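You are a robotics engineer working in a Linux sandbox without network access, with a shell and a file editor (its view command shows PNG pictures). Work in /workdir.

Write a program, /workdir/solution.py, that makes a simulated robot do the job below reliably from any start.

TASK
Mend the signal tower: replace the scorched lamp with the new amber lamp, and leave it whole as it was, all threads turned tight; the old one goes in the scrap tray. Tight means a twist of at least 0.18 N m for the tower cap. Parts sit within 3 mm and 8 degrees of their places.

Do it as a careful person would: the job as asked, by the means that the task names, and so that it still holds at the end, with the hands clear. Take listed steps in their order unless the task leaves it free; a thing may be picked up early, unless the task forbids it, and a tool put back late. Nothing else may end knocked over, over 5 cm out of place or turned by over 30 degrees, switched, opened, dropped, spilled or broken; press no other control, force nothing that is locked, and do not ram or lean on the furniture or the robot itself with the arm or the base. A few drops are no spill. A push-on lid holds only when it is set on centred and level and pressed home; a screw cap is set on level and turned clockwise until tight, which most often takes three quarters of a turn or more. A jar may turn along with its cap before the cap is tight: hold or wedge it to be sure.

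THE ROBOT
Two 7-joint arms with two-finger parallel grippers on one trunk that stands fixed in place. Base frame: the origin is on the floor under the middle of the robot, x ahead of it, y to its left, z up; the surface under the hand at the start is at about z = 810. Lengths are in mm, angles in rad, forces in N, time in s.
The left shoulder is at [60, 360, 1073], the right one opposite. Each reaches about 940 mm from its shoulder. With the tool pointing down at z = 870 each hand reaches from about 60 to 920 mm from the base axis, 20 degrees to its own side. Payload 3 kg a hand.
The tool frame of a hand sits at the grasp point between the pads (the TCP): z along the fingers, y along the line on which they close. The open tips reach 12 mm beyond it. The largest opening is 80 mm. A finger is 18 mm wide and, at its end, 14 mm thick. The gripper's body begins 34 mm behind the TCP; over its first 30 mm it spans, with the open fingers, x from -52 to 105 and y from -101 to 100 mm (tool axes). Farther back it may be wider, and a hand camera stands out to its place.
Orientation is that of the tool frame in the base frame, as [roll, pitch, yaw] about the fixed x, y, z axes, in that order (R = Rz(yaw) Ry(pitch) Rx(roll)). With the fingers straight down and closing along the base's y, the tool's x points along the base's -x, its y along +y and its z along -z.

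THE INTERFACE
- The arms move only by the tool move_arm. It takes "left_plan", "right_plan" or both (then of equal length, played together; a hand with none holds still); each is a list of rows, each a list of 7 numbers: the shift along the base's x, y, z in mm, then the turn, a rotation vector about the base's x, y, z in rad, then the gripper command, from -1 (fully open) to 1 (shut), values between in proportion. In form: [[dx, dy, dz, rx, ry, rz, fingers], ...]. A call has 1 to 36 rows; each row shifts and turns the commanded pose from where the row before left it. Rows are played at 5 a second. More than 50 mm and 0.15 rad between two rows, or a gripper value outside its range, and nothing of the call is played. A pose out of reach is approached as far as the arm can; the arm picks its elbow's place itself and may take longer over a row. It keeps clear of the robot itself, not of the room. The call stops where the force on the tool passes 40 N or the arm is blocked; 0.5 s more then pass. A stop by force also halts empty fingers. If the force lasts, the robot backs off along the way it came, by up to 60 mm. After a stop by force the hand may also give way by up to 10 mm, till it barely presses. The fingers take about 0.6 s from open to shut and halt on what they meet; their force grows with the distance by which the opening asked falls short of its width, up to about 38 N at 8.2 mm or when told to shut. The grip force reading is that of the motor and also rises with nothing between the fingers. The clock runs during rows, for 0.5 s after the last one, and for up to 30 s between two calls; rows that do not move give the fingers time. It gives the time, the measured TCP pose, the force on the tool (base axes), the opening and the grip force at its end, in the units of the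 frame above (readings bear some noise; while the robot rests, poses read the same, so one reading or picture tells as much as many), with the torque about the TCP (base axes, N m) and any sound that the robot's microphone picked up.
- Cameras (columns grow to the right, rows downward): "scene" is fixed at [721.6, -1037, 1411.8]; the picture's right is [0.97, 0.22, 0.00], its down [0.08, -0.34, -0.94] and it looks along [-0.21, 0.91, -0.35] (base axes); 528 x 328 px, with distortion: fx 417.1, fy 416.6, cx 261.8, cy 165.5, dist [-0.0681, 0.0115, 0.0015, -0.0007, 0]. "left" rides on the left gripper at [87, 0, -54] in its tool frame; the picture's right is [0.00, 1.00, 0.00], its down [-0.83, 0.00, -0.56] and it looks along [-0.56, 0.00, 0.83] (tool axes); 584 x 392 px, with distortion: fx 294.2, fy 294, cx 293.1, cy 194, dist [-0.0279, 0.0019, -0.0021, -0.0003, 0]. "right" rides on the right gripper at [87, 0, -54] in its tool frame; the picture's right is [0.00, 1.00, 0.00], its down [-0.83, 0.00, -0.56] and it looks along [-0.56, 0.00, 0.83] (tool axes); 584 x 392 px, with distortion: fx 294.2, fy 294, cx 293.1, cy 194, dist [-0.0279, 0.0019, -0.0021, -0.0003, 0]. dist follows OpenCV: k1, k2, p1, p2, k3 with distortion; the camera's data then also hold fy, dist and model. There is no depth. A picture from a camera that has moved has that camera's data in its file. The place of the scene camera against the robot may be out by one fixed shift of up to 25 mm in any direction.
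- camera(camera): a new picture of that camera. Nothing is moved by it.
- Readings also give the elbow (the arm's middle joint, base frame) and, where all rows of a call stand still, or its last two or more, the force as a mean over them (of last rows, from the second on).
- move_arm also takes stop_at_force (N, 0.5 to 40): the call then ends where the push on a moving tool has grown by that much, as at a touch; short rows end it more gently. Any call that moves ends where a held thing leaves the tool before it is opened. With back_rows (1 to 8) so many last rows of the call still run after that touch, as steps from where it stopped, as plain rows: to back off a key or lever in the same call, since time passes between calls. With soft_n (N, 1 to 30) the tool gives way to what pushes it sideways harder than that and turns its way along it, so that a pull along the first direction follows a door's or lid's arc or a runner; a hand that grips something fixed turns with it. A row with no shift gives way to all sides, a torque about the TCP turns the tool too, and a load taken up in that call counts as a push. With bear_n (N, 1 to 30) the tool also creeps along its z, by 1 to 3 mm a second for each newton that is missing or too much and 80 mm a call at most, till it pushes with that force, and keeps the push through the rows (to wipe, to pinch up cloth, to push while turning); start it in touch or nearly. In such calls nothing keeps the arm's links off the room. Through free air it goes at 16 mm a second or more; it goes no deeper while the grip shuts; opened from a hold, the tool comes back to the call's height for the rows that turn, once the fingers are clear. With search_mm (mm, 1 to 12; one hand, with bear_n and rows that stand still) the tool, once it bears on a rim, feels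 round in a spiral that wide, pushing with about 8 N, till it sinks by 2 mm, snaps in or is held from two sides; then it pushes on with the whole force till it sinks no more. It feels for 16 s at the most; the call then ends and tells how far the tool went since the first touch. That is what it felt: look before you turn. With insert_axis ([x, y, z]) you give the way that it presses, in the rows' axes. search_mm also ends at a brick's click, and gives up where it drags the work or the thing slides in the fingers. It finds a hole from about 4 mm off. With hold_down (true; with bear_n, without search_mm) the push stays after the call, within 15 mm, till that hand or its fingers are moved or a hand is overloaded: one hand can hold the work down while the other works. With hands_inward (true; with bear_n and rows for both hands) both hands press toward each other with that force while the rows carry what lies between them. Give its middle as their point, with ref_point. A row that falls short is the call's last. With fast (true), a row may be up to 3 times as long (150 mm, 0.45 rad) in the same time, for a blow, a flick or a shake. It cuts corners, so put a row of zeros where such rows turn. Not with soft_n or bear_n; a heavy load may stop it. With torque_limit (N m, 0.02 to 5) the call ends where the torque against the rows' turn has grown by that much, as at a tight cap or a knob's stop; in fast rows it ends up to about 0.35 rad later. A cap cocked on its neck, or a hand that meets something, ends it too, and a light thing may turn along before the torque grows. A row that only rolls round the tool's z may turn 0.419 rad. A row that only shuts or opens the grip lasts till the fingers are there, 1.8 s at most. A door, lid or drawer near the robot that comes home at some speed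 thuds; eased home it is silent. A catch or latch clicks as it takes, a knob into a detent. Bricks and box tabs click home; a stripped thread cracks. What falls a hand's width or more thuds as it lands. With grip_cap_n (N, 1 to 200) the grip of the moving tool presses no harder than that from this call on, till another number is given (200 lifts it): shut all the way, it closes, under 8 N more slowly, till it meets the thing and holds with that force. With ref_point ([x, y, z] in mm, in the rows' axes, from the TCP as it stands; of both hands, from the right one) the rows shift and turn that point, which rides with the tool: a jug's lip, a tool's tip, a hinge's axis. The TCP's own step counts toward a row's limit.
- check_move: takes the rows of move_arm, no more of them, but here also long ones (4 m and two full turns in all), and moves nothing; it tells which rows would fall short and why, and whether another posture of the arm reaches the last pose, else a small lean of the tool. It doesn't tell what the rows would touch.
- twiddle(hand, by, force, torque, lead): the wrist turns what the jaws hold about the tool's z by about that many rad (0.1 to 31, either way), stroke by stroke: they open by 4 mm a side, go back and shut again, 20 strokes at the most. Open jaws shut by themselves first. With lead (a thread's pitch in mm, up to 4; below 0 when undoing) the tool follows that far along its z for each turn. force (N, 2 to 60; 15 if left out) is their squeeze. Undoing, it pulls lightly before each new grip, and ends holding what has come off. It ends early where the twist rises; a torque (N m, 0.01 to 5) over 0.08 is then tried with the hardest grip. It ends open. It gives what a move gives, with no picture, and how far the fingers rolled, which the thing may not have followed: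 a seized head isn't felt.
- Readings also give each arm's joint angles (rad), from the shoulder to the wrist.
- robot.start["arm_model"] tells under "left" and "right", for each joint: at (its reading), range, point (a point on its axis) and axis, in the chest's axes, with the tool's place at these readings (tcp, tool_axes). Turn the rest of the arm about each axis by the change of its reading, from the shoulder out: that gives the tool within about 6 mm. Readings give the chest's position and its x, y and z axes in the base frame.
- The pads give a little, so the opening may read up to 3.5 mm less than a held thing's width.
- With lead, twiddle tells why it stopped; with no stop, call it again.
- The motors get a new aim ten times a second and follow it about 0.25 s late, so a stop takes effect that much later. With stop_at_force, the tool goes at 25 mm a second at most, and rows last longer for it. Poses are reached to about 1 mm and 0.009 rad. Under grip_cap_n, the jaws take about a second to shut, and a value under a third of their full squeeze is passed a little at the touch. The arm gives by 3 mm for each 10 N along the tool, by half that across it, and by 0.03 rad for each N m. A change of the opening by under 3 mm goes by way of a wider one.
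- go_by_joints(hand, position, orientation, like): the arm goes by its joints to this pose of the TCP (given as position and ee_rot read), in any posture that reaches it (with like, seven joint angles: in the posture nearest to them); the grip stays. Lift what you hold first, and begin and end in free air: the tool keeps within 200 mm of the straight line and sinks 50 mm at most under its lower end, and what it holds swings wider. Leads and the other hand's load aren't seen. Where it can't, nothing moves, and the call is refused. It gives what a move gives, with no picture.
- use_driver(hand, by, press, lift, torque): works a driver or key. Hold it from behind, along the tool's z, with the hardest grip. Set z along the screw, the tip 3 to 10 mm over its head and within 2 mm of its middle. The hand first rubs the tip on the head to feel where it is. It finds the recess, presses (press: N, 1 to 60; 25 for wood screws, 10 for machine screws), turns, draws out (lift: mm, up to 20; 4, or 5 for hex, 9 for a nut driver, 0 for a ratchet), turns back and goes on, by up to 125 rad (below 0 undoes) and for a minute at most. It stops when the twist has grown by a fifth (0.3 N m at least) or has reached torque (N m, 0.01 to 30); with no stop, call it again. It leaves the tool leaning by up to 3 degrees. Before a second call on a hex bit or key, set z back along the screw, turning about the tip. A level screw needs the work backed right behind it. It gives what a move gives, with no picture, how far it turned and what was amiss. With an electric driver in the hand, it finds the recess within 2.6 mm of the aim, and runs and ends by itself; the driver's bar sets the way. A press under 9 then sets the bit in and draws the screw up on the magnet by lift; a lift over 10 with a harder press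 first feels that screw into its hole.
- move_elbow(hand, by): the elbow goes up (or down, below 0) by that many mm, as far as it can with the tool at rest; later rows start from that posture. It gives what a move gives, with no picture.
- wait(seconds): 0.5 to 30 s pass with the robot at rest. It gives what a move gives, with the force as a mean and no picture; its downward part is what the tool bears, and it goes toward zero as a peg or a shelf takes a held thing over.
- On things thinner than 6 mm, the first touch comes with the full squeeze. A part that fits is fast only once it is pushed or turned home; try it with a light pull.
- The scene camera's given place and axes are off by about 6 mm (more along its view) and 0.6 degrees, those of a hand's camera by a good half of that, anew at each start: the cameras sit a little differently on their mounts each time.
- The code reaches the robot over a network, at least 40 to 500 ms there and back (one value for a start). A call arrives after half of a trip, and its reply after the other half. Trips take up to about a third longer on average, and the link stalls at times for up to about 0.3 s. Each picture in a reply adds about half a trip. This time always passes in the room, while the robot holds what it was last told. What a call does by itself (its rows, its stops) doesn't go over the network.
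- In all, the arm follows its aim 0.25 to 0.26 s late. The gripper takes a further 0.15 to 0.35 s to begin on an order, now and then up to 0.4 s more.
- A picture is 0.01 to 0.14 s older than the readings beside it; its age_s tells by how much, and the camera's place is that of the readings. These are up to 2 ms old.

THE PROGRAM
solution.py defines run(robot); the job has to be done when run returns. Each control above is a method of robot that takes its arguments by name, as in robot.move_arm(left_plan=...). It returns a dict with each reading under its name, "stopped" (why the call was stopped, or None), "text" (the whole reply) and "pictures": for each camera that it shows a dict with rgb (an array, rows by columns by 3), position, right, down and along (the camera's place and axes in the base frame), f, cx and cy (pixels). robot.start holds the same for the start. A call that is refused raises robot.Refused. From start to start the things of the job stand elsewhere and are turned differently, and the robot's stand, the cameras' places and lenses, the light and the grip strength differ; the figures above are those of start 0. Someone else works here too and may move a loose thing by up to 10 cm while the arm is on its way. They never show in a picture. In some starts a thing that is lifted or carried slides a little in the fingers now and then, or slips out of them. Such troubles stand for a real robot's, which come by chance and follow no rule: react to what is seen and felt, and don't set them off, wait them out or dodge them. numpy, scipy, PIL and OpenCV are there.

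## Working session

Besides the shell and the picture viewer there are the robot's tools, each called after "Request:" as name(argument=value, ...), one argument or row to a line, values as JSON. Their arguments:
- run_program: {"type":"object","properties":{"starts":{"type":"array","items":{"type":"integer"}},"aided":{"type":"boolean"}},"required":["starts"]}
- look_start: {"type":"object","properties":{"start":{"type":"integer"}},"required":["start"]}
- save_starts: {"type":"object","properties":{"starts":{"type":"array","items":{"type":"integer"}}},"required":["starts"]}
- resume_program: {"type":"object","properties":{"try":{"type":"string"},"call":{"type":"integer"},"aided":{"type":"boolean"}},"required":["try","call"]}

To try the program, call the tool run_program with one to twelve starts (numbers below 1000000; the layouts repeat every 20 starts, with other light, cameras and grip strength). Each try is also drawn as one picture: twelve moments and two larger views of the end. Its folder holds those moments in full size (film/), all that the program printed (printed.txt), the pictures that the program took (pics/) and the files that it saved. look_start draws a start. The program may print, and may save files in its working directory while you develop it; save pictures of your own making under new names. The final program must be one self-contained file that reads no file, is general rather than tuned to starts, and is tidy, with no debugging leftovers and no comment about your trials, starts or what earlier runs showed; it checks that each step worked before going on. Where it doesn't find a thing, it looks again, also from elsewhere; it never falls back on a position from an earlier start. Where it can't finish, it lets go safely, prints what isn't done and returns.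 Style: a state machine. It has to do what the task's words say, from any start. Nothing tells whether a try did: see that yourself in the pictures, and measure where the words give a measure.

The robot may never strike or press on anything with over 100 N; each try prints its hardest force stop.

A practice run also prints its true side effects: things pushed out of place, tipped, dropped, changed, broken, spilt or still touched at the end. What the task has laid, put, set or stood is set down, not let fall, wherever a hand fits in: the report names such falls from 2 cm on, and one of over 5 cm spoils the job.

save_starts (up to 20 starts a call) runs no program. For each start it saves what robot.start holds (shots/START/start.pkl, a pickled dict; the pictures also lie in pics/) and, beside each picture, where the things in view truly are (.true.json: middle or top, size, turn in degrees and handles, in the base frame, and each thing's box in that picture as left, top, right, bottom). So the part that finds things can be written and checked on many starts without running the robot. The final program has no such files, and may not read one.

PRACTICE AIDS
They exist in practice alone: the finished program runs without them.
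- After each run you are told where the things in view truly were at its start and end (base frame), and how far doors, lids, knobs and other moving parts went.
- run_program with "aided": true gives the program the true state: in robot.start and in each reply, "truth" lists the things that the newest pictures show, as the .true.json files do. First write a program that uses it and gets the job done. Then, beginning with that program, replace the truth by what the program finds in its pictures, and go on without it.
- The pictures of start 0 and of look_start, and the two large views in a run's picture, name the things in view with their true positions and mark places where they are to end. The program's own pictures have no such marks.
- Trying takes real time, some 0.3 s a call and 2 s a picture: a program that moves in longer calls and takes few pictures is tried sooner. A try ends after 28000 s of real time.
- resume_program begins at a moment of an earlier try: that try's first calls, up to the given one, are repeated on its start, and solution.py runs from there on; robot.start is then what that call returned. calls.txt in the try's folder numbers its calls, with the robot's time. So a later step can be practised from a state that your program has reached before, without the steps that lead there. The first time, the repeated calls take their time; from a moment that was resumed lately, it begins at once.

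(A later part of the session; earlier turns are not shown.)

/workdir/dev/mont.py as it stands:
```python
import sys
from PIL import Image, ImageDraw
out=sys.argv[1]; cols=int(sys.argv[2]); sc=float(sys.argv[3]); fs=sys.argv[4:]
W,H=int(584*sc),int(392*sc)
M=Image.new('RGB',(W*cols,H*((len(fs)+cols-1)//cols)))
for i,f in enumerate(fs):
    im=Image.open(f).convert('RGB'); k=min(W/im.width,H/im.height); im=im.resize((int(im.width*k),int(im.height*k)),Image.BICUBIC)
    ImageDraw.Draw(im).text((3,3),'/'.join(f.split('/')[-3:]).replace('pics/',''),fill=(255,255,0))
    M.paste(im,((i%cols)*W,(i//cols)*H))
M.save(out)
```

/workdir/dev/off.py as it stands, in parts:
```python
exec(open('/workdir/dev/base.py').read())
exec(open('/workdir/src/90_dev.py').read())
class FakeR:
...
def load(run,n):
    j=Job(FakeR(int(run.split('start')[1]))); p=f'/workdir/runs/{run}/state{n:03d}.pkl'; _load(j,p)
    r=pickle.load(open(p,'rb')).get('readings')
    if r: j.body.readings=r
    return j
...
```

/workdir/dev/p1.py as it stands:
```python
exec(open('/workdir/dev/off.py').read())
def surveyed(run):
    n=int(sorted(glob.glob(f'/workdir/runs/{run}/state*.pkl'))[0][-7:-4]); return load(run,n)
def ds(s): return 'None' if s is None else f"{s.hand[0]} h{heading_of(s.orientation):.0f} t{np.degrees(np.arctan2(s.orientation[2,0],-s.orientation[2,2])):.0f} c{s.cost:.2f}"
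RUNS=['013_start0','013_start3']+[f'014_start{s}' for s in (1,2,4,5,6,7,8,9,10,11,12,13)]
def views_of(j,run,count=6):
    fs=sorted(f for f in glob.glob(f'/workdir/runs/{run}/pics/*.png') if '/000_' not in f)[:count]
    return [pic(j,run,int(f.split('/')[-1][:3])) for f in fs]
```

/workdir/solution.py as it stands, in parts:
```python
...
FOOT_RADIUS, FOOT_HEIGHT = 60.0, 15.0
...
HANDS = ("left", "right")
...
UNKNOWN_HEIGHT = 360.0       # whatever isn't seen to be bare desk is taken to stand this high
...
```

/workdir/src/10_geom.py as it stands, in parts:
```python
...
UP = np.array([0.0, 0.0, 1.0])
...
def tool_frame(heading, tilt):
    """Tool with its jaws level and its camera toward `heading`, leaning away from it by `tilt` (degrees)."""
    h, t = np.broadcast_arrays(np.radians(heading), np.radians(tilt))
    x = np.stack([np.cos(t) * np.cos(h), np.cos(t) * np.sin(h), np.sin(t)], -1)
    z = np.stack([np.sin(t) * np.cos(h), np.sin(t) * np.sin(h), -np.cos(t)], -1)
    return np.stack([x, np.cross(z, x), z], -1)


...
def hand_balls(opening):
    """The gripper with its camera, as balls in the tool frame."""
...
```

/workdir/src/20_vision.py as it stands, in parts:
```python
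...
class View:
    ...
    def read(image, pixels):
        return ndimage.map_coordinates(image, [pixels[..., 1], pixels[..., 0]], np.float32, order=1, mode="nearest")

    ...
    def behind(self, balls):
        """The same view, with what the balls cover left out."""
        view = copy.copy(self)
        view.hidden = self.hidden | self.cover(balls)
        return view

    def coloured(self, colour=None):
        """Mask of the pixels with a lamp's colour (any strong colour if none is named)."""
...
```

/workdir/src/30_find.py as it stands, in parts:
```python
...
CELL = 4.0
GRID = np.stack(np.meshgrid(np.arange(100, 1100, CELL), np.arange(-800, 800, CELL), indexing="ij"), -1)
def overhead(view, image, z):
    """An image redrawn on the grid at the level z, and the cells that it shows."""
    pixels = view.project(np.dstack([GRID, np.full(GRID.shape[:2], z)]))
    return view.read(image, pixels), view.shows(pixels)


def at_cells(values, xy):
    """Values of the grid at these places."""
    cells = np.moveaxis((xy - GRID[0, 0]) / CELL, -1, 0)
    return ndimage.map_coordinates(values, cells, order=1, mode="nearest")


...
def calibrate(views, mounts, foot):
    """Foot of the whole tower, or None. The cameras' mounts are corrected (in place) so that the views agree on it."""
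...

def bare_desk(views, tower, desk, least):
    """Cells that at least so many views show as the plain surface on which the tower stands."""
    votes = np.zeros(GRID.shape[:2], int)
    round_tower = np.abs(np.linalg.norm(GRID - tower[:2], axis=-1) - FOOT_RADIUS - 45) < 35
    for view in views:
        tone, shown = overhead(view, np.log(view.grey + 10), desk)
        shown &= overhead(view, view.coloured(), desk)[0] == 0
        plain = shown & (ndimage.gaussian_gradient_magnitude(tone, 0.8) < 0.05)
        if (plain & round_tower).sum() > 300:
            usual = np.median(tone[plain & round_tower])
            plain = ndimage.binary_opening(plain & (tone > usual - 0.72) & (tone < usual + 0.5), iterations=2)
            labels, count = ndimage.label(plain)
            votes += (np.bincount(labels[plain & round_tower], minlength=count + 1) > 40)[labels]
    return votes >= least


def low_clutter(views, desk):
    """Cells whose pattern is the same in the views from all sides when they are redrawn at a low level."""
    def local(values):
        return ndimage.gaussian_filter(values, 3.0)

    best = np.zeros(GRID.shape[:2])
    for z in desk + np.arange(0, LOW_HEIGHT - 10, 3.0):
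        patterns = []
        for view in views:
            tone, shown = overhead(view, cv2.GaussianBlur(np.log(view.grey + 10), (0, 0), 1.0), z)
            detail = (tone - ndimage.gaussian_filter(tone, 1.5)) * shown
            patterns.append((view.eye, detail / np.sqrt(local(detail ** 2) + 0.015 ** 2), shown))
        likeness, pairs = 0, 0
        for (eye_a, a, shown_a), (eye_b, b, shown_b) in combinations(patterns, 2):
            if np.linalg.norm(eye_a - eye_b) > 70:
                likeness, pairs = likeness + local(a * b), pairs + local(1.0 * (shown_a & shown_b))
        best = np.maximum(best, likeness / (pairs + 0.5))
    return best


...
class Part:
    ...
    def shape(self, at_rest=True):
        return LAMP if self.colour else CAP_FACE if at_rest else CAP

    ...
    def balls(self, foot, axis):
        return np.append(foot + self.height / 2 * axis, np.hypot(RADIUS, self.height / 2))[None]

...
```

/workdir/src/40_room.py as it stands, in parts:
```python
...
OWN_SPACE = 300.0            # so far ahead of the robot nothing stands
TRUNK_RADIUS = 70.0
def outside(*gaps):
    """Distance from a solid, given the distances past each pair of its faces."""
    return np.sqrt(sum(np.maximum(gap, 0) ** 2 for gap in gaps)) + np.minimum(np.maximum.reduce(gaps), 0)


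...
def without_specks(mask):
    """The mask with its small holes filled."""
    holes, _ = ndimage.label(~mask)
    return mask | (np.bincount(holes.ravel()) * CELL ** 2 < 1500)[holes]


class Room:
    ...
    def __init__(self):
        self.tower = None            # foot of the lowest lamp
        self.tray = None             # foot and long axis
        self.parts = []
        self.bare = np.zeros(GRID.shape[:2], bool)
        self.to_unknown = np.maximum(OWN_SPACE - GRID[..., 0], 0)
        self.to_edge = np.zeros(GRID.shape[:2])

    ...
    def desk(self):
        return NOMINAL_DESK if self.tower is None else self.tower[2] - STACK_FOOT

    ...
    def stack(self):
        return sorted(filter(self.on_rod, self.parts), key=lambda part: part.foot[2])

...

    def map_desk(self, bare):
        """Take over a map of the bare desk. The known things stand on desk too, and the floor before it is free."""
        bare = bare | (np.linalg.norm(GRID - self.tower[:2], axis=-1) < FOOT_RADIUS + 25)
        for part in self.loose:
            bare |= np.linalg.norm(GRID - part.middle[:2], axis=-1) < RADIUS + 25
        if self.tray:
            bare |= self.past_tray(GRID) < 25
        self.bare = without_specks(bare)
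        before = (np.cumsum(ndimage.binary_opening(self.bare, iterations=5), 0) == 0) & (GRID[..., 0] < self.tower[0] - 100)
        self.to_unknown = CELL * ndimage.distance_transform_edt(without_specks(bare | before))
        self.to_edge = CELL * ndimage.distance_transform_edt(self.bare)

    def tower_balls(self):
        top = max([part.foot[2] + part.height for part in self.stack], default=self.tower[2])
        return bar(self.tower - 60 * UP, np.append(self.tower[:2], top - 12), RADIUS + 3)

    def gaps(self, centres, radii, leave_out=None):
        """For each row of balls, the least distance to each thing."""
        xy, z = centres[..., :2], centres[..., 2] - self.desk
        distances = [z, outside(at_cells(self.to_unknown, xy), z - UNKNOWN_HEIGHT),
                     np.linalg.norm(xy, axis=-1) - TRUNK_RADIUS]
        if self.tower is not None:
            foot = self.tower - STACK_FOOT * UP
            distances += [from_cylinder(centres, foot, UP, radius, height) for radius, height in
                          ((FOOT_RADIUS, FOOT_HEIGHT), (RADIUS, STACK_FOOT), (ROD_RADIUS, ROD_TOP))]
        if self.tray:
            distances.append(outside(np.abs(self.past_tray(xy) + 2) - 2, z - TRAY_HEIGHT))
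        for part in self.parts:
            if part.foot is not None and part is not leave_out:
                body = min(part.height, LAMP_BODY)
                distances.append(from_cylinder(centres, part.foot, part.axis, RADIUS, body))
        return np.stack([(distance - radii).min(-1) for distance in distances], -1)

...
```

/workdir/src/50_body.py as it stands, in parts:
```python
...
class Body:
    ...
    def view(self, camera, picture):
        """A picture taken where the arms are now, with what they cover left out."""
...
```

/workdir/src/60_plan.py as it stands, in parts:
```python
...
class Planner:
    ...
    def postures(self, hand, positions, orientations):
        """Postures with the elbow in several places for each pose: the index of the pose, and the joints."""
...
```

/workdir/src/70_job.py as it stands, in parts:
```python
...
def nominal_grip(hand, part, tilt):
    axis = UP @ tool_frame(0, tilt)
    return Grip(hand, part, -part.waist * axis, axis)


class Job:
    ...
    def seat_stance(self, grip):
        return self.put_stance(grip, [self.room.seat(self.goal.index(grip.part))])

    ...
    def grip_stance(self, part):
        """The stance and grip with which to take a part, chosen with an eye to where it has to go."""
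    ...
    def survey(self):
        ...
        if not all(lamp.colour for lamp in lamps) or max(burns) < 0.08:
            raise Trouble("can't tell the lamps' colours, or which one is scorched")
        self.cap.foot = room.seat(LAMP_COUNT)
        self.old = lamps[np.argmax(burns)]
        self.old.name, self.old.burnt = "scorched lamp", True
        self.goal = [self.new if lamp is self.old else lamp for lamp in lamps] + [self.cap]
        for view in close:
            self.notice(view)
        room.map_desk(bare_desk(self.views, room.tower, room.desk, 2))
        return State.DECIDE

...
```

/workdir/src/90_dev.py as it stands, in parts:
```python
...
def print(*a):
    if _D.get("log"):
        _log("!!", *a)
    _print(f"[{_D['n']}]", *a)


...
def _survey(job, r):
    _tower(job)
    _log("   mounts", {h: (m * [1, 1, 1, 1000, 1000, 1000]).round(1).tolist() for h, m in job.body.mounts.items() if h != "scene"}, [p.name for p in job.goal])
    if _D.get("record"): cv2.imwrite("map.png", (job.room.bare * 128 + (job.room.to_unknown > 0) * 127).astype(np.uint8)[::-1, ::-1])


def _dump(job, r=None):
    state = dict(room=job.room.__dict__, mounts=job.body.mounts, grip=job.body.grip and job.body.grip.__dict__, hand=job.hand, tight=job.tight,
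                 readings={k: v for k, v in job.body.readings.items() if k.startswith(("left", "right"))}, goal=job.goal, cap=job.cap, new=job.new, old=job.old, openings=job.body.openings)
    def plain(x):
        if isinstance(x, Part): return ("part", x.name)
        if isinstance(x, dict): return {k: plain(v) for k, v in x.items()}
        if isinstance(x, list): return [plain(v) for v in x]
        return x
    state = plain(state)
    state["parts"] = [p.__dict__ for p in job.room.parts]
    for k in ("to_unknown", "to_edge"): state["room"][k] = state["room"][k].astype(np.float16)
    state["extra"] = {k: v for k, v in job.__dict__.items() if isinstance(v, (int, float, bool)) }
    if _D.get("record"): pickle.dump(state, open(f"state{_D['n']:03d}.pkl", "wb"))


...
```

```bash
cd /workdir; cat > dev/t.py <<'EOF'
exec(open('/workdir/dev/p1.py').read())
out={}
for run in RUNS:
    j=surveyed(run); r=j.room; V0=views_of(j,run)
    true=np.append(np.round(r.tower[:2],-1),895)
    for h in HANDS: j.body.mounts[h][:]=0
    tw=calibrate(V0,[j.body.mounts[h] for h in HANDS],true+[7,-7,0])
    V=[v.behind(np.vstack([r.tower_balls(),j.new.balls(j.new.foot,UP)])) for v in V0]
    t=time.time(); s=low_clutter(V,tw[2]-85); t=time.time()-t
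    st=j.body.robot.start
    S=[j.body.view(c,st['pictures'][c]) for c in HANDS] if False else []
    b=bare_desk(V0,tw,tw[2]-85,2)
    out[run]=dict(s=s,b=b,tw=tw,m={h:j.body.mounts[h].copy() for h in HANDS})
    print(run,t,flush=True)
pickle.dump(out,open('/workdir/dev/low.pkl','wb'))
EOF
python3 dev/t.py
```

```text
Traceback (most recent call last):
  File "/workdir/dev/t.py", line 14, in <module>
    print(run,t,flush=True)
    ~~~~~^^^^^^^^^^^^^^^^^^
TypeError: print() got an unexpected keyword argument 'flush'
```

```bash
cd /workdir; sed -i 's/print(run,t,flush=True)/print(run,t)/' dev/t.py; python3 dev/t.py
cat > dev/t2.py <<'EOF'
exec(open('/workdir/dev/p1.py').read())
out=pickle.load(open('/workdir/dev/low.pkl','rb'))
ims=[]
for run in RUNS[:8]:
    o=out[run]; s,b,tw=o['s'],o['b'],o['tw']
    low=ndimage.binary_opening(s>0.45,iterations=6)
    im=np.zeros(s.shape+(3,),np.uint8)
    im[...,1]=b*110; im[...,2]=np.clip(s*255,0,255); im[...,0]=low*255
    c=np.round((tw[:2]-GRID[0,0])/CELL).astype(int)
    im=im[c[0]-70:c[0]+90,c[1]-130:c[1]+110][::-1,::-1]
    im=np.pad(im,((0,160-im.shape[0]+2),(0,2),(0,0)),constant_values=255)
    ims.append(cv2.resize(im,None,fx=1.5,fy=1.5,interpolation=cv2.INTER_NEAREST))
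cv2.imwrite('/workdir/dev/m.png',np.vstack([np.hstack(ims[i:i+3] + [ims[0]*0]*(3-len(ims[i:i+3]))) for i in (0,3,6)]))
EOF
python3 dev/t2.py
```

```text
[0] 013_start0 5.823134660720825
[0] 013_start3 5.395852327346802
[0] 014_start1 5.826210021972656
[0] 014_start2 5.426763296127319
[0] 014_start4 5.285200834274292
[0] 014_start5 5.560944318771362
[0] 014_start6 4.7481067180633545
[0] 014_start7 5.1651012897491455
[0] 014_start8 4.646608352661133
[0] 014_start9 4.352254152297974
[0] 014_start10 4.9832541942596436
[0] 014_start11 4.854619979858398
[0] 014_start12 5.413056135177612
[0] 014_start13 4.813629627227783
```

View /workdir/dev/m.png

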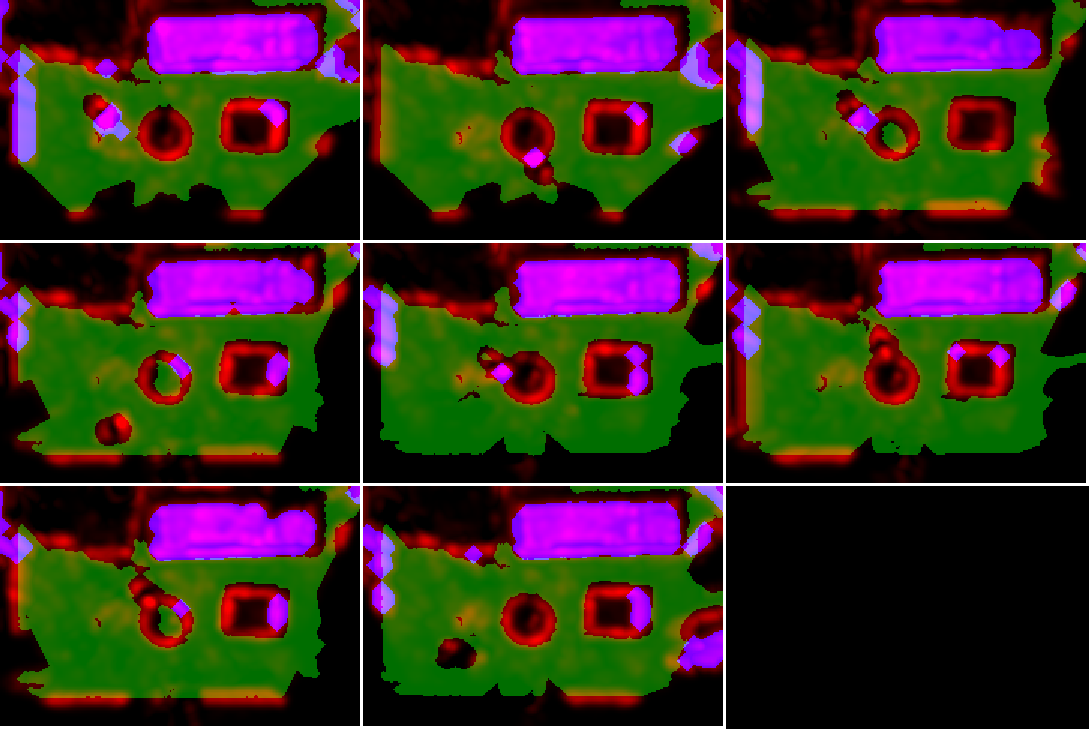

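```bash
cd /workdir; python3 - <<'EOF'
import re
p='src/30_find.py'; s=open(p).read()
s=s.replace('''    """Cells whose pattern is the same in the views from all sides when they are redrawn at a low level."""''','''    """Wide patches whose pattern is the same in the views from all sides when they are redrawn at a low level."""''')
s=s.replace('''        best = np.maximum(best, likeness / (pairs + 0.5))
    return best
''','''        best = np.maximum(best, likeness / (pairs + 0.5))
    return ndimage.binary_opening(best > 0.45, np.ones((3, 3)), iterations=8)
''')
open(p,'w').write(s)
p='src/40_room.py'; s=open(p).read()
s=s.replace('''        self.to_unknown = np.maximum(OWN_SPACE - GRID[..., 0], 0)
''','''        self.to_clutter = self.to_unknown = np.maximum(OWN_SPACE - GRID[..., 0], 0)
''')
s=s.replace('''    def map_desk(self, bare):
        """Take over a map of the bare desk. The known things stand on desk too, and the floor before it is free."""''','''    def map_desk(self, bare, low=False):
        """Take over maps of the bare desk and of low clutter. The known things stand on desk, and the floor before it is free."""''')
s=s.replace('''        self.to_unknown = CELL * ndimage.distance_transform_edt(without_specks(bare | before))
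''','''        free = without_specks(bare | before)
        seams = ndimage.binary_dilation(low & ~free, iterations=4) & ndimage.binary_dilation(free, iterations=4)
        self.to_clutter = CELL * ndimage.distance_transform_edt(free)
        self.to_unknown = CELL * ndimage.distance_transform_edt(without_specks(free | low | seams))
''')
s=s.replace('''        distances = [z, outside(at_cells(self.to_unknown, xy), z - UNKNOWN_HEIGHT),
                     np.linalg.norm(xy, axis=-1) - TRUNK_RADIUS]''','''        distances = [z, np.linalg.norm(xy, axis=-1) - TRUNK_RADIUS,
                     np.minimum(outside(at_cells(self.to_clutter, xy), z - LOW_HEIGHT),
                                outside(at_cells(self.to_unknown, xy), z - UNKNOWN_HEIGHT))]''')
open(p,'w').write(s)
p='src/70_job.py'; s=open(p).read()
s=s.replace('''        room.map_desk(bare_desk(self.views, room.tower, room.desk, 2))
''','''        known = np.vstack([room.tower_balls(), *(part.balls(part.foot, part.axis) for part in room.loose)])
        room.map_desk(bare_desk(self.views, room.tower, room.desk, 2),
                      low_clutter([view.behind(known) for view in close], room.desk))
''')
open(p,'w').write(s)
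p='src/90_dev.py'; s=open(p).read()
s=s.replace('for k in ("to_unknown", "to_edge")','for k in ("to_unknown", "to_edge", "to_clutter")')
s=s.replace('''(job.room.bare * 128 + (job.room.to_unknown > 0) * 127)''','''(job.room.bare * 85 + (job.room.to_unknown > 0) * 85 + (job.room.to_clutter > 0) * 85)''')
open(p,'w').write(s)
EOF
cat > dev/t2.py <<'EOF'
exec(open('/workdir/dev/p1.py').read())
out=pickle.load(open('/workdir/dev/low.pkl','rb'))
ims=[]
for run in RUNS:
    o=out[run]; s,b,tw=o['s'],o['b'],o['tw']
    j=surveyed(run); r=j.room
    low=ndimage.binary_opening(s>0.45,np.ones((3,3)),iterations=8)
    r.map_desk(b|r.bare,low)
    im=(r.bare*85+(r.to_unknown>0)*85+(r.to_clutter>0)*85).astype(np.uint8)
    c=np.round((tw[:2]-GRID[0,0])/CELL).astype(int)
    im=im[c[0]-70:c[0]+90,c[1]-130:c[1]+110][::-1,::-1]
    ims.append(np.pad(im,((0,160-im.shape[0]+2),(0,2)),constant_values=255))
    # amber grasp with the tower stripped to two lamps
    for p in r.stack[2:]: p.foot=None
    t=time.time(); st,g=j.grip_stance(j.new)
    print(run,(j.new.foot-r.tower)[:2],ds(st),g and ds(j.seat_stance(g)),'%.0fs'%(time.time()-t))
ims+=[ims[0]*0]*2
cv2.imwrite('/workdir/dev/m.png',np.vstack([np.hstack(ims[i:i+4]) for i in (0,4,8,12)]))
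EOF
python3 dev/t2.py
```

```text
[0] 013_start0 [ 57.8 168.4] l h-60 t40 c0.56 l h80 t40 c0.65 6s
[0] 013_start3 [-91.8 -27.4] l h30 t46 c0.51 l h80 t46 c0.50 6s
[0] 014_start1 [ 59.6 104. ] l h-60 t46 c0.83 l h-20 t46 c0.54 4s
[0] 014_start2 [-131.8  130.3] l h-140 t46 c0.37 l h-20 t46 c0.54 7s
[0] 014_start4 [35.5 90.6] l h-70 t46 c1.07 l h40 t46 c0.54 4s
[0] 014_start5 [94.4 28.8] None None 2s
[0] 014_start6 [77.2 59.4] None None 2s
[0] 014_start7 [-88.6 183.2] l h-160 t46 c0.36 l h70 t46 c0.53 8s
[0] 014_start8 [ 30.3 178.7] r h-20 t46 c0.45 r h-60 t46 c0.55 8s
[0] 014_start9 [ 49.1 175.2] r h-20 t46 c0.49 r h-60 t46 c0.55 7s
[0] 014_start10 [-60.8 209.4] l h70 t46 c0.33 l h40 t46 c0.53 8s
[0] 014_start11 [-19.1 100.3] l h-90 t46 c0.52 l h50 t46 c0.52 7s
[0] 014_start12 [ 66. -71.] r h90 t40 c1.79 r h20 t40 c0.72 4s
[0] 014_start13 [ 48.2 200.7] l h40 t46 c0.60 l h90 t46 c0.52 5s
```

View /workdir/dev/m.png

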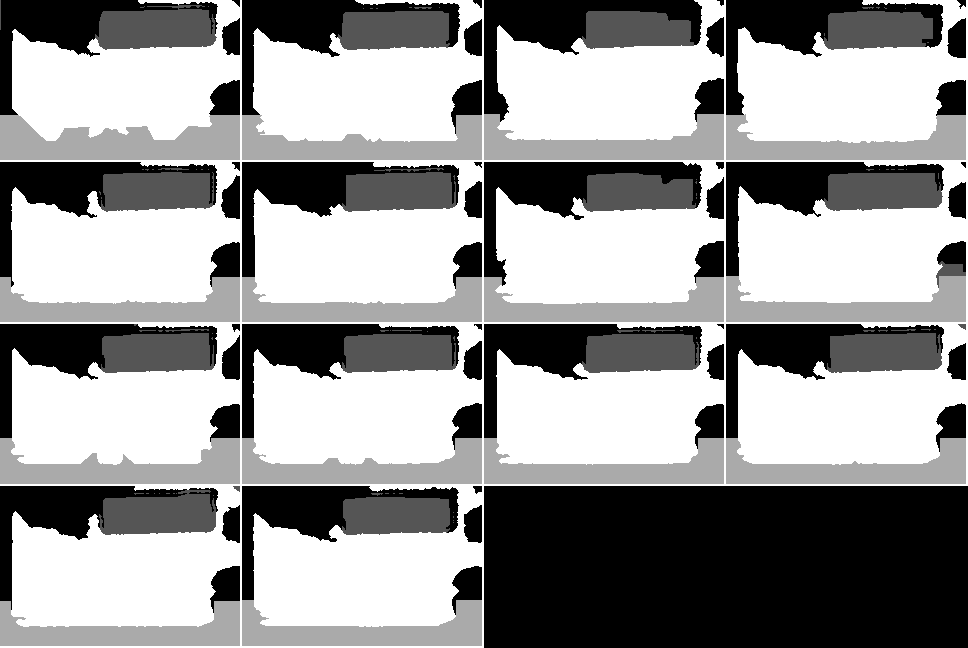

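```bash
cd /workdir; python3 dev/mont.py dev/m.png 3 0.9 runs/014_start5/pics/0[0-9][1-9]_*.png
```

```text
(no output)
```

View /workdir/dev/m.png

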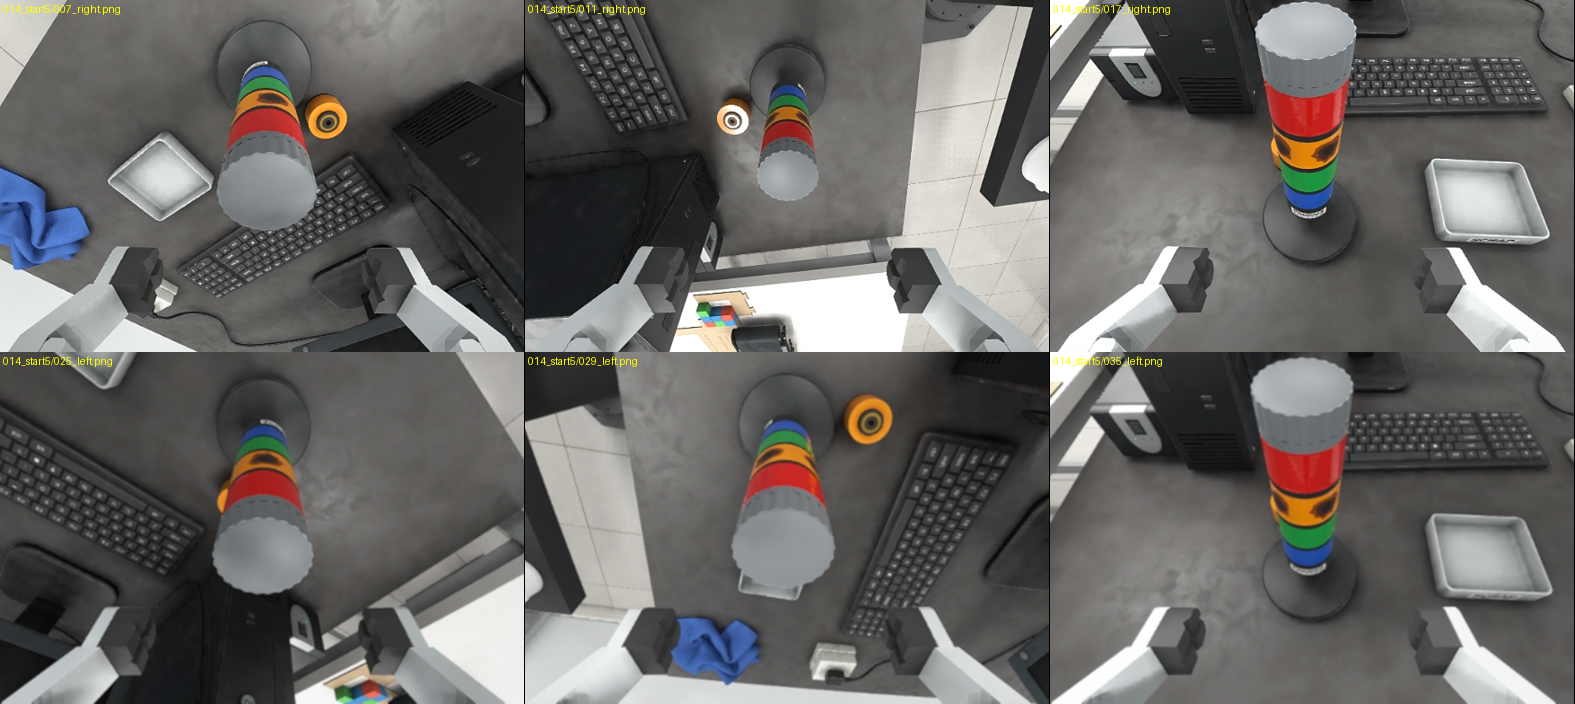

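```bash
cd /workdir; cat > dev/t3.py <<'EOF'
exec(open('/workdir/dev/p1.py').read())
out=pickle.load(open('/workdir/dev/low.pkl','rb'))
rows=[]
for run in ['014_start5','014_start6','014_start12']:
    o=out[run]; tw=o['tw']; j=surveyed(run); r=j.room
    for h in HANDS: j.body.mounts[h][:]=o['m'][h]
    V=views_of(j,run); ims=[]
    c=np.round((tw[:2]-GRID[0,0])/CELL).astype(int)
    for v in V:
        b=bare_desk([v],tw,tw[2]-85,1)
        g,sh=overhead(v,v.grey,tw[2]-85)
        im=np.dstack([np.clip(g*2*sh,0,255)]*3).astype(np.uint8); im[...,1]=np.clip(im[...,1]+b*50.,0,255)
        im=im[c[0]-10:c[0]+70,c[1]-25:c[1]+55][::-1,::-1]
        im=cv2.resize(im,None,fx=3,fy=3,interpolation=cv2.INTER_NEAREST)
        cv2.rectangle(im,(int((55-198/4)*3),0),(int((55-98/4)*3),int((70-178/4)*3)),(0,0,255))
        ims.append(im)
    rows.append(np.hstack(ims))
cv2.imwrite('/workdir/dev/m.png',np.vstack(rows))
EOF
python3 dev/t3.py
```

```text
(no output)
```

View /workdir/dev/m.png

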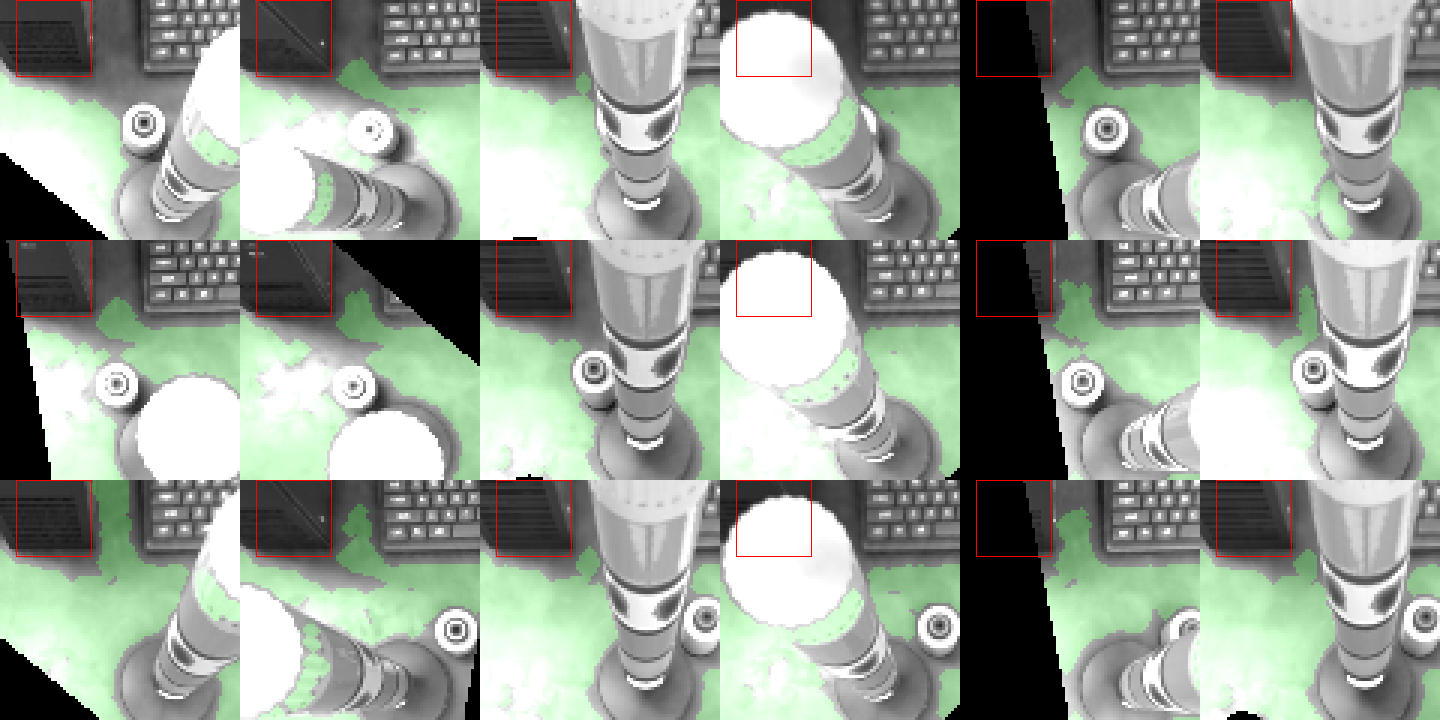

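```bash
cd /workdir; python3 - <<'EOF'
p='src/30_find.py'; s=open(p).read()
a=s.index('def bare_desk'); b=s.index('def low_clutter')
s=s[:a]+'''def bare_desk(views, tower, desk, least):
    """Cells that at least so many views show as the plain surface on which the tower stands, or as its shaded fringe."""
    votes = np.zeros(GRID.shape[:2], int)
    round_tower = np.abs(np.linalg.norm(GRID - tower[:2], axis=-1) - FOOT_RADIUS - 45) < 35
    for view in views:
        tone, shown = overhead(view, np.log(view.grey + 10), desk)
        shown &= overhead(view, view.coloured(), desk)[0] == 0
        slope = ndimage.gaussian_gradient_magnitude(tone, 0.8)
        plain = shown & (slope < 0.05)
        if (plain & round_tower).sum() > 300:
            tone = tone - np.median(tone[plain & round_tower])
            labels, count = ndimage.label(ndimage.binary_opening(plain & (tone > -0.72) & (tone < 0.5), iterations=2))
            surface = (np.bincount(labels[plain & round_tower], minlength=count + 1) > 40)[labels] & (labels > 0)
            fringe = shown & (slope < 0.11) & (tone > -0.95) & (tone < 0.7)
            votes += ndimage.binary_dilation(surface, iterations=6, mask=fringe)
    return votes >= least


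'''+s[b:]
open(p,'w').write(s)
EOF
cat > dev/t2.py <<'EOF'
exec(open('/workdir/dev/p1.py').read())
out=pickle.load(open('/workdir/dev/low.pkl','rb'))
ims=[]
for run in RUNS:
    o=out[run]; s,b,tw=o['s'],o['b'],o['tw']
    j=surveyed(run); r=j.room
    for h in HANDS: j.body.mounts[h][:]=o['m'][h]
    b=bare_desk(views_of(j,run),tw,tw[2]-85,2)
    low=ndimage.binary_opening(s>0.45,np.ones((3,3)),iterations=8)
    r.map_desk(b,low); o['b2']=b
    im=(r.bare*85+(r.to_unknown>0)*85+(r.to_clutter>0)*85).astype(np.uint8)
    d=GRID-tw[:2]; comp=(d[...,0]>178)&(d[...,1]>98)&(d[...,1]<198)&(d[...,0]<400)
    dist=CELL*(ndimage.distance_transform_edt(~comp)-ndimage.distance_transform_edt(comp))
    im=np.dstack([im,im,np.maximum(im,comp*200).astype(np.uint8)])
    c=np.round((tw[:2]-GRID[0,0])/CELL).astype(int)
    im=im[c[0]-70:c[0]+90,c[1]-130:c[1]+110][::-1,::-1]
    ims.append(np.pad(im,((0,160-im.shape[0]+2),(0,2),(0,0)),constant_values=255))
    for p in r.stack[2:]: p.foot=None
    t=time.time(); st,g=j.grip_stance(j.new)
    print(run,'free to computer %.0f'%dist[r.to_unknown>0].min(),(j.new.foot-r.tower)[:2],ds(st),g and ds(j.seat_stance(g)),'%.0fs'%(time.time()-t))
ims+=[ims[0]*0]*2
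pickle.dump(out,open('/workdir/dev/low.pkl','wb'))
cv2.imwrite('/workdir/dev/m.png',np.vstack([np.hstack(ims[i:i+4]) for i in (0,4,8,12)]))
EOF
python3 dev/t2.py
```

```text
[0] 013_start0 free to computer 6 [ 57.8 168.4] l h-60 t40 c0.56 l h80 t40 c0.65 6s
[0] 013_start3 free to computer 6 [-91.8 -27.4] l h30 t46 c0.51 l h80 t46 c0.50 6s
[0] 014_start1 free to computer 4 [ 59.6 104. ] l h-60 t46 c0.75 l h-20 t46 c0.54 4s
[0] 014_start2 free to computer 8 [-131.8  130.3] l h50 t46 c0.38 l h-20 t46 c0.54 7s
[0] 014_start4 free to computer 6 [35.5 90.6] l h-80 t46 c0.78 l h40 t46 c0.54 4s
[0] 014_start5 free to computer 4 [94.4 28.8] None None 2s
[0] 014_start6 free to computer 6 [77.2 59.4] l h70 t-20 c2.80 None 3s
[0] 014_start7 free to computer 4 [-88.6 183.2] l h-160 t46 c0.36 l h70 t46 c0.53 8s
[0] 014_start8 free to computer 4 [ 30.3 178.7] r h-20 t46 c0.45 r h130 t46 c0.54 7s
[0] 014_start9 free to computer 4 [ 49.1 175.2] r h-20 t46 c0.49 r h130 t46 c0.54 7s
[0] 014_start10 free to computer 4 [-60.8 209.4] l h70 t46 c0.33 l h40 t46 c0.53 8s
[0] 014_start11 free to computer 4 [-19.1 100.3] l h-90 t46 c0.51 l h50 t46 c0.52 7s
[0] 014_start12 free to computer 4 [ 66. -71.] r h100 t40 c1.40 r h20 t40 c0.72 4s
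[0] 014_start13 free to computer 4 [ 48.2 200.7] l h40 t46 c0.59 l h90 t46 c0.52 5s
```

View /workdir/dev/m.png

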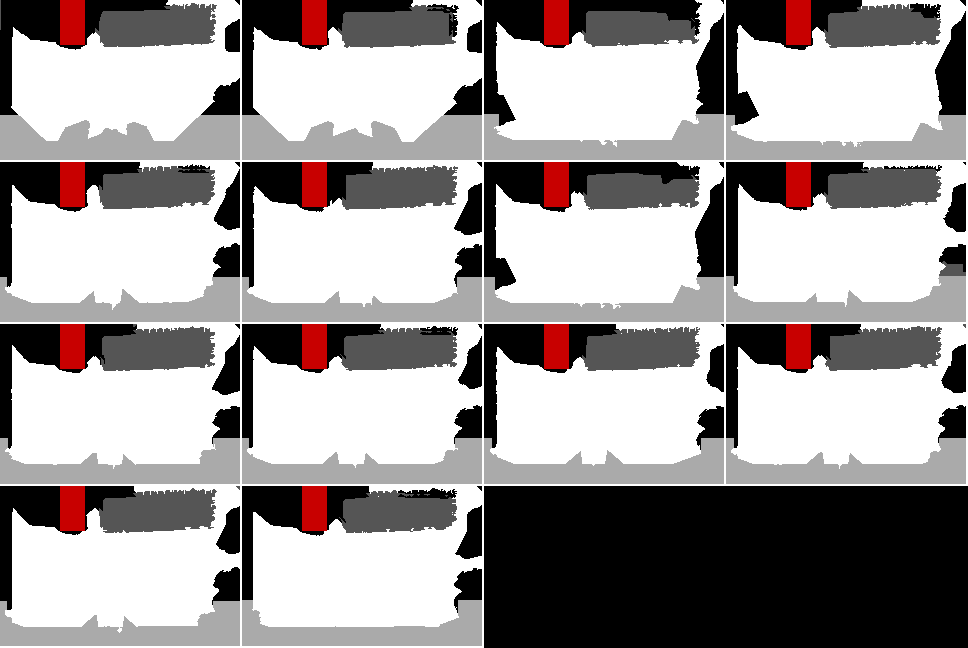

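```bash
cd /workdir; cat >> dev/p1.py <<'EOF'
def mapped(run):
    o=pickle.load(open('/workdir/dev/low.pkl','rb'))[run]; j=surveyed(run)
    for h in HANDS: j.body.mounts[h][:]=o['m'][h]
    j.room.map_desk(o['b2'],ndimage.binary_opening(o['s']>0.45,np.ones((3,3)),iterations=8)); return j
EOF
cat > dev/t3.py <<'EOF'
exec(open('/workdir/dev/p1.py').read())
for run in ['014_start5','014_start6']:
    j=mapped(run); r=j.room; P=j.planner
    for p in r.stack[2:]: p.foot=None
    print(run,r.tower,j.new.foot)
    res=[]
    for hand in HANDS:
        for tilt in (-60,-46,-32,-20,-10,0,10,20,32,46,60):
            g=nominal_grip(hand,j.new,tilt); H=np.arange(-180,180,5.); O=tool_frame(H,tilt); pos=j.new.foot-O@g.foot
            idx,q=P.postures(hand,pos,O)
            if not len(q): continue
            G=P.gaps(hand,q,hand_balls(80),j.new)
            k=G.min(1).argmax(); res.append((G[k].min(),hand,tilt,H[idx[k]],G[k]))
    for x in sorted(res,key=lambda x:-x[0])[:7]: print('%.1f'%x[0],*x[1:])
EOF
python3 dev/t3.py
```

```text
[0] 014_start5 [630.3  79.3 894.8] [724.6 108.2 810. ]
[0] 10.2 left -10 160.0 [ 15.7 233.2  23.7  11.7  15.1  12.5 108.5  15.6  10.2 444.7]
[0] 8.7 left 10 -15.0 [ 15.7 233.2  23.7  15.5  19.   12.5 106.9  18.    8.7 443.6]
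[0] 0.6 left -20 80.0 [ 15.3 233.1   1.1   0.6  15.5  10.1 177.6  18.6  30.5 474.8]
[0] 0.6 left 20 -100.0 [ 15.3 233.1   1.1   0.6  15.5  10.1 147.6  18.6  30.5 474.8]
[0] -3.2 right -20 -120.0 [ 15.3 228.7  14.4   8.    6.4   2.8  88.   -3.2  -3.2 308.4]
[0] -3.8 right 46 115.0 [ 14.9 210.   -3.8  -0.1   4.3  26.3  97.9  14.3  42.1 370.1]
[0] -5.8 right -32 -65.0 [ 15.  232.7  -4.6  -0.   -5.8   5.9  94.3   2.2  21.5 356.3]
[0] 014_start6 [730.6  30.2 895.3] [807.8  89.6 810. ]
[0] 9.5 left -10 75.0 [ 15.2 232.9  20.2   9.5  33.5  10.8 193.6  33.4  37.5 467.3]
[0] 9.5 left 10 -105.0 [ 15.2 232.9  21.4   9.5  19.7  10.8 154.5  11.2  14.3 467.3]
[0] 8.0 left 20 -110.0 [ 14.7 232.9   8.   13.   26.6  30.9 174.3   9.    9.  493.4]
[0] 5.3 left -20 70.0 [ 14.7 232.9   5.3  13.   40.9  30.9 205.4  40.2  46.6 493.4]
[0] -0.3 left 60 -65.0 [  6.  232.9   4.6  -0.3  18.7  40.7 195.7  30.4  53.8 487.7]
[0] -0.5 left -32 115.0 [ 14.5 232.9   0.1  -0.5   1.4  23.4 193.    8.6  27.7 497.7]
[0] -0.5 left 32 -65.0 [ 14.5 225.8   0.1  -0.5   1.4  18.7 193.    8.6  27.7 436.1]
```

```bash
cd /workdir; grep -n "TIGHTEN" runs/013_start0/printed.txt runs/013_start3/printed.txt; awk '/TIGHTEN/{f=1} f' runs/013_start0/printed.txt | grep -v "  J \|  C \| parts: " | cut -c1-170 | tail -62
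```

```text
runs/013_start0/printed.txt:237:[189  456s] TIGHTEN 
runs/013_start3/printed.txt:386:[284  684s] TIGHTEN 
[189  456s] TIGHTEN 
[189  456s]   go turn the cap left h-120 t0 cost 0.49
[192  462s]    tower [580.7  78.7 895.8] [-0.3 -0.3  0.3] standing:0.72 standing:0.55
[193  464s]   M l 1 [-0.  -0.1  0. ] r0.01 -> [580.6, 78.6, 1126.4] F [0.9, -0.7, -0.2] Mz -0.02 w 80.0 stop_a=6.0 
[194  466s]   M l 3 [  0.1   0.1 -59.9] r0.01 -> [580.7, 78.9, 1066.2] F [-0.4, 0.8, -0.5] Mz 0.01 w 80.0 stop_a=6.0 
[195  468s]   M l 1 [0. 0. 0.] r0.00 -> [580.6, 79.0, 1066.1] F [-0.4, 0.8, -0.3] Mz 0.03 w 48.8  
[196  486s]   M l 36 [ 0.  -0.  -0.6] r3.59 -> [580.1, 78.4, 1065.8] F [-4.0, -0.8, 1.0] Mz -0.01 w 48.8 torque=0.2 
[197  495s]   M l 11 [ 0.  -0.  -0.2] r1.10 -> [580.0, 78.9, 1065.6] F [-1.8, 2.0, -0.5] Mz 0.03 w 48.8 torque=0.2 
[198  497s]   M l 1 [0. 0. 0.] r0.00 -> [580.4, 78.3, 1067.2] F [0.4, 0.4, -0.1] Mz -0.03 w 79.8  
[199  500s]   M l 13 [0. 0. 0.] r4.69 -> [580.4, 78.2, 1066.9] F [1.0, 0.1, 0.5] Mz 0.0 w 79.8  
[200  501s]   M l 1 [ 0.3  0.5 -1.1] r0.00 -> [580.7, 78.4, 1065.4] F [0.4, 0.4, 0.3] Mz 0.0 w 79.8  
[201  506s]   M l 1 [0. 0. 0.] r0.00 -> [580.5, 78.5, 1065.3] F [-0.1, 1.8, -0.2] Mz 0.01 w 49.1  
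[202  531s]   M l 36 [-0.   0.  -0.6] r3.60 -> [580.5, 78.6, 1064.9] F [-3.6, 0.1, -0.2] Mz 0.01 w 48.9 torque=0.2 
[203  542s]   M l 11 [-0.   0.  -0.2] r1.10 -> [580.4, 78.6, 1064.7] F [-0.4, -0.3, -0.3] Mz -0.04 w 48.9 torque=0.2 
[204  545s]   M l 1 [0. 0. 0.] r0.00 -> [580.4, 78.6, 1065.3] F [0.4, 0.6, 0.5] Mz -0.01 w 79.7  
[205  547s]   M l 13 [0. 0. 0.] r4.70 -> [580.6, 78.7, 1065.1] F [0.3, -0.1, -0.4] Mz 0.01 w 79.7  
[206  548s]   M l 1 [ 0.1 -0.  -0.1] r0.01 -> [580.7, 79.1, 1065.1] F [-0.6, 0.5, -0.8] Mz -0.01 w 79.7  
[207  552s]   M l 1 [0. 0. 0.] r0.00 -> [580.7, 79.1, 1065.1] F [-0.8, 0.2, -0.7] Mz -0.04 w 49.0  
[208  586s]   M l 36 [-0.  -0.  -0.6] r3.53 -> [580.0, 78.3, 1064.5] F [-3.2, -1.1, -0.7] Mz -0.02 w 49.0 torque=0.2 
[209  598s]   M l 12 [-0.  -0.  -0.2] r1.18 -> [580.0, 79.0, 1064.4] F [-2.0, -2.1, 0.3] Mz -0.05 w 49.0 torque=0.2 
[210  601s]   M l 1 [0. 0. 0.] r0.00 -> [581.2, 79.3, 1065.5] F [1.1, -0.3, -0.7] Mz -0.01 w 79.9  
[211  604s]   M l 13 [0. 0. 0.] r4.71 -> [581.3, 79.4, 1065.1] F [-0.1, -0.2, 0.7] Mz 0.0 w 79.9  
[212  605s]   M l 1 [-0.6 -0.7 -0.8] r0.00 -> [580.4, 78.2, 1064.1] F [0.4, -0.4, 0.4] Mz -0.03 w 79.9  
[213  610s]   M l 1 [0. 0. 0.] r0.00 -> [580.2, 78.3, 1064.1] F [-0.2, -0.2, 0.5] Mz -0.03 w 48.9  
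[214  643s]   M l 36 [-0.   0.  -0.6] r3.60 -> [580.7, 78.9, 1063.4] F [2.8, 1.0, 0.3] Mz 0.02 w 48.9 torque=0.2 
[215  656s]   M l 11 [-0.   0.  -0.2] r1.10 -> [581.0, 78.2, 1063.1] F [0.5, -0.5, -1.0] Mz 0.09 w 48.9 torque=0.2 
[216  658s]   M l 1 [0. 0. 0.] r0.00 -> [580.2, 78.1, 1064.6] F [0.1, -0.1, -0.1] Mz 0.0 w 79.8  
[217  661s]   M l 13 [0. 0. 0.] r4.70 -> [580.0, 78.3, 1064.4] F [-0.1, 0.3, 0.1] Mz 0.01 w 79.8  
[218  662s]   M l 1 [ 0.7  0.4 -0.9] r0.00 -> [581.3, 78.5, 1063.3] F [0.6, -0.4, 0.4] Mz 0.01 w 79.8  
[219  665s]   M l 1 [0. 0. 0.] r0.00 -> [581.0, 78.9, 1063.4] F [0.0, 0.0, 0.1] Mz 0.02 w 49.0  
[220  668s]   M l 36 [ 0.   0.  -0.6] r3.53 -> [581.0, 78.8, 1063.4] F [-0.2, -0.7, 0.3] Mz -0.14 w 49.0 torque=0.2 in row 3 (left hand): the torque grew by the amount as
[223  674s]    twist -0.070
[224  676s]   M l 1 [0. 0. 0.] r0.05 -> [581.0, 78.8, 1063.4] F [-0.1, 0.6, -0.1] Mz 0.21 w 49.0  
[227  681s]    twist 0.130
[228  683s]   M l 1 [0. 0. 0.] r0.05 -> [581.0, 78.8, 1063.3] F [-0.4, -0.8, 0.5] Mz 0.26 w 49.0  
[231  690s]    twist 0.180
[232  693s]   M l 1 [0. 0. 0.] r0.05 -> [581.1, 78.8, 1063.3] F [0.2, -0.5, 0.9] Mz 0.24 w 49.0  
[235  700s]    twist 0.150
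[236  702s]   M l 1 [0. 0. 0.] r0.05 -> [581.1, 78.8, 1063.3] F [-0.7, -1.2, 0.4] Mz 0.3 w 49.0  
[239  709s]    twist 0.200
[240  711s]   M l 1 [0. 0. 0.] r0.05 -> [581.1, 78.8, 1063.3] F [-0.7, -0.5, 0.3] Mz 0.22 w 49.0  
[243  718s]    twist 0.203
[244  720s]   M l 1 [0. 0. 0.] r0.05 -> [581.1, 78.8, 1063.3] F [-0.8, -0.3, 0.6] Mz 0.35 w 49.0  
[247  728s]    twist 0.283
[248  730s]   M l 1 [0. 0. 0.] r0.05 -> [581.1, 78.7, 1063.3] F [-0.5, -1.1, -0.3] Mz 0.37 w 49.0  
[251  738s]    twist 0.243
[252  740s]   M l 1 [0. 0. 0.] r0.05 -> [581.1, 78.7, 1063.3] F [-0.1, -0.7, -0.6] Mz 0.48 w 49.0  
[255  748s]    twist 0.330
[256  751s]   M l 1 [0. 0. 0.] r0.05 -> [581.2, 78.7, 1063.3] F [0.1, -0.7, -0.4] Mz 0.56 w 49.0  
[259  758s]    twist 0.393
[260  761s]   M l 1 [0. 0. 0.] r0.00 -> [581.1, 78.7, 1063.3] F [1.1, -0.4, -0.1] Mz 0.0 w 79.8  
[261  762s]   M l 3 [ 0.  0. 60.] r0.00 -> [580.5, 79.4, 1122.8] F [-0.9, 0.7, -1.1] Mz -0.01 w 79.8  
[261  762s] INSPECT 
[261  763s]   go look from left h-160 t0 cost 0.75
[264  767s]    tower [580.5  78.6 895.8] [-0.5 -0.4  1.3] standing:0.88 standing:0.58
[264  767s] LEAVE 
[266  772s] END mended True troubles 0 t 537.1
```

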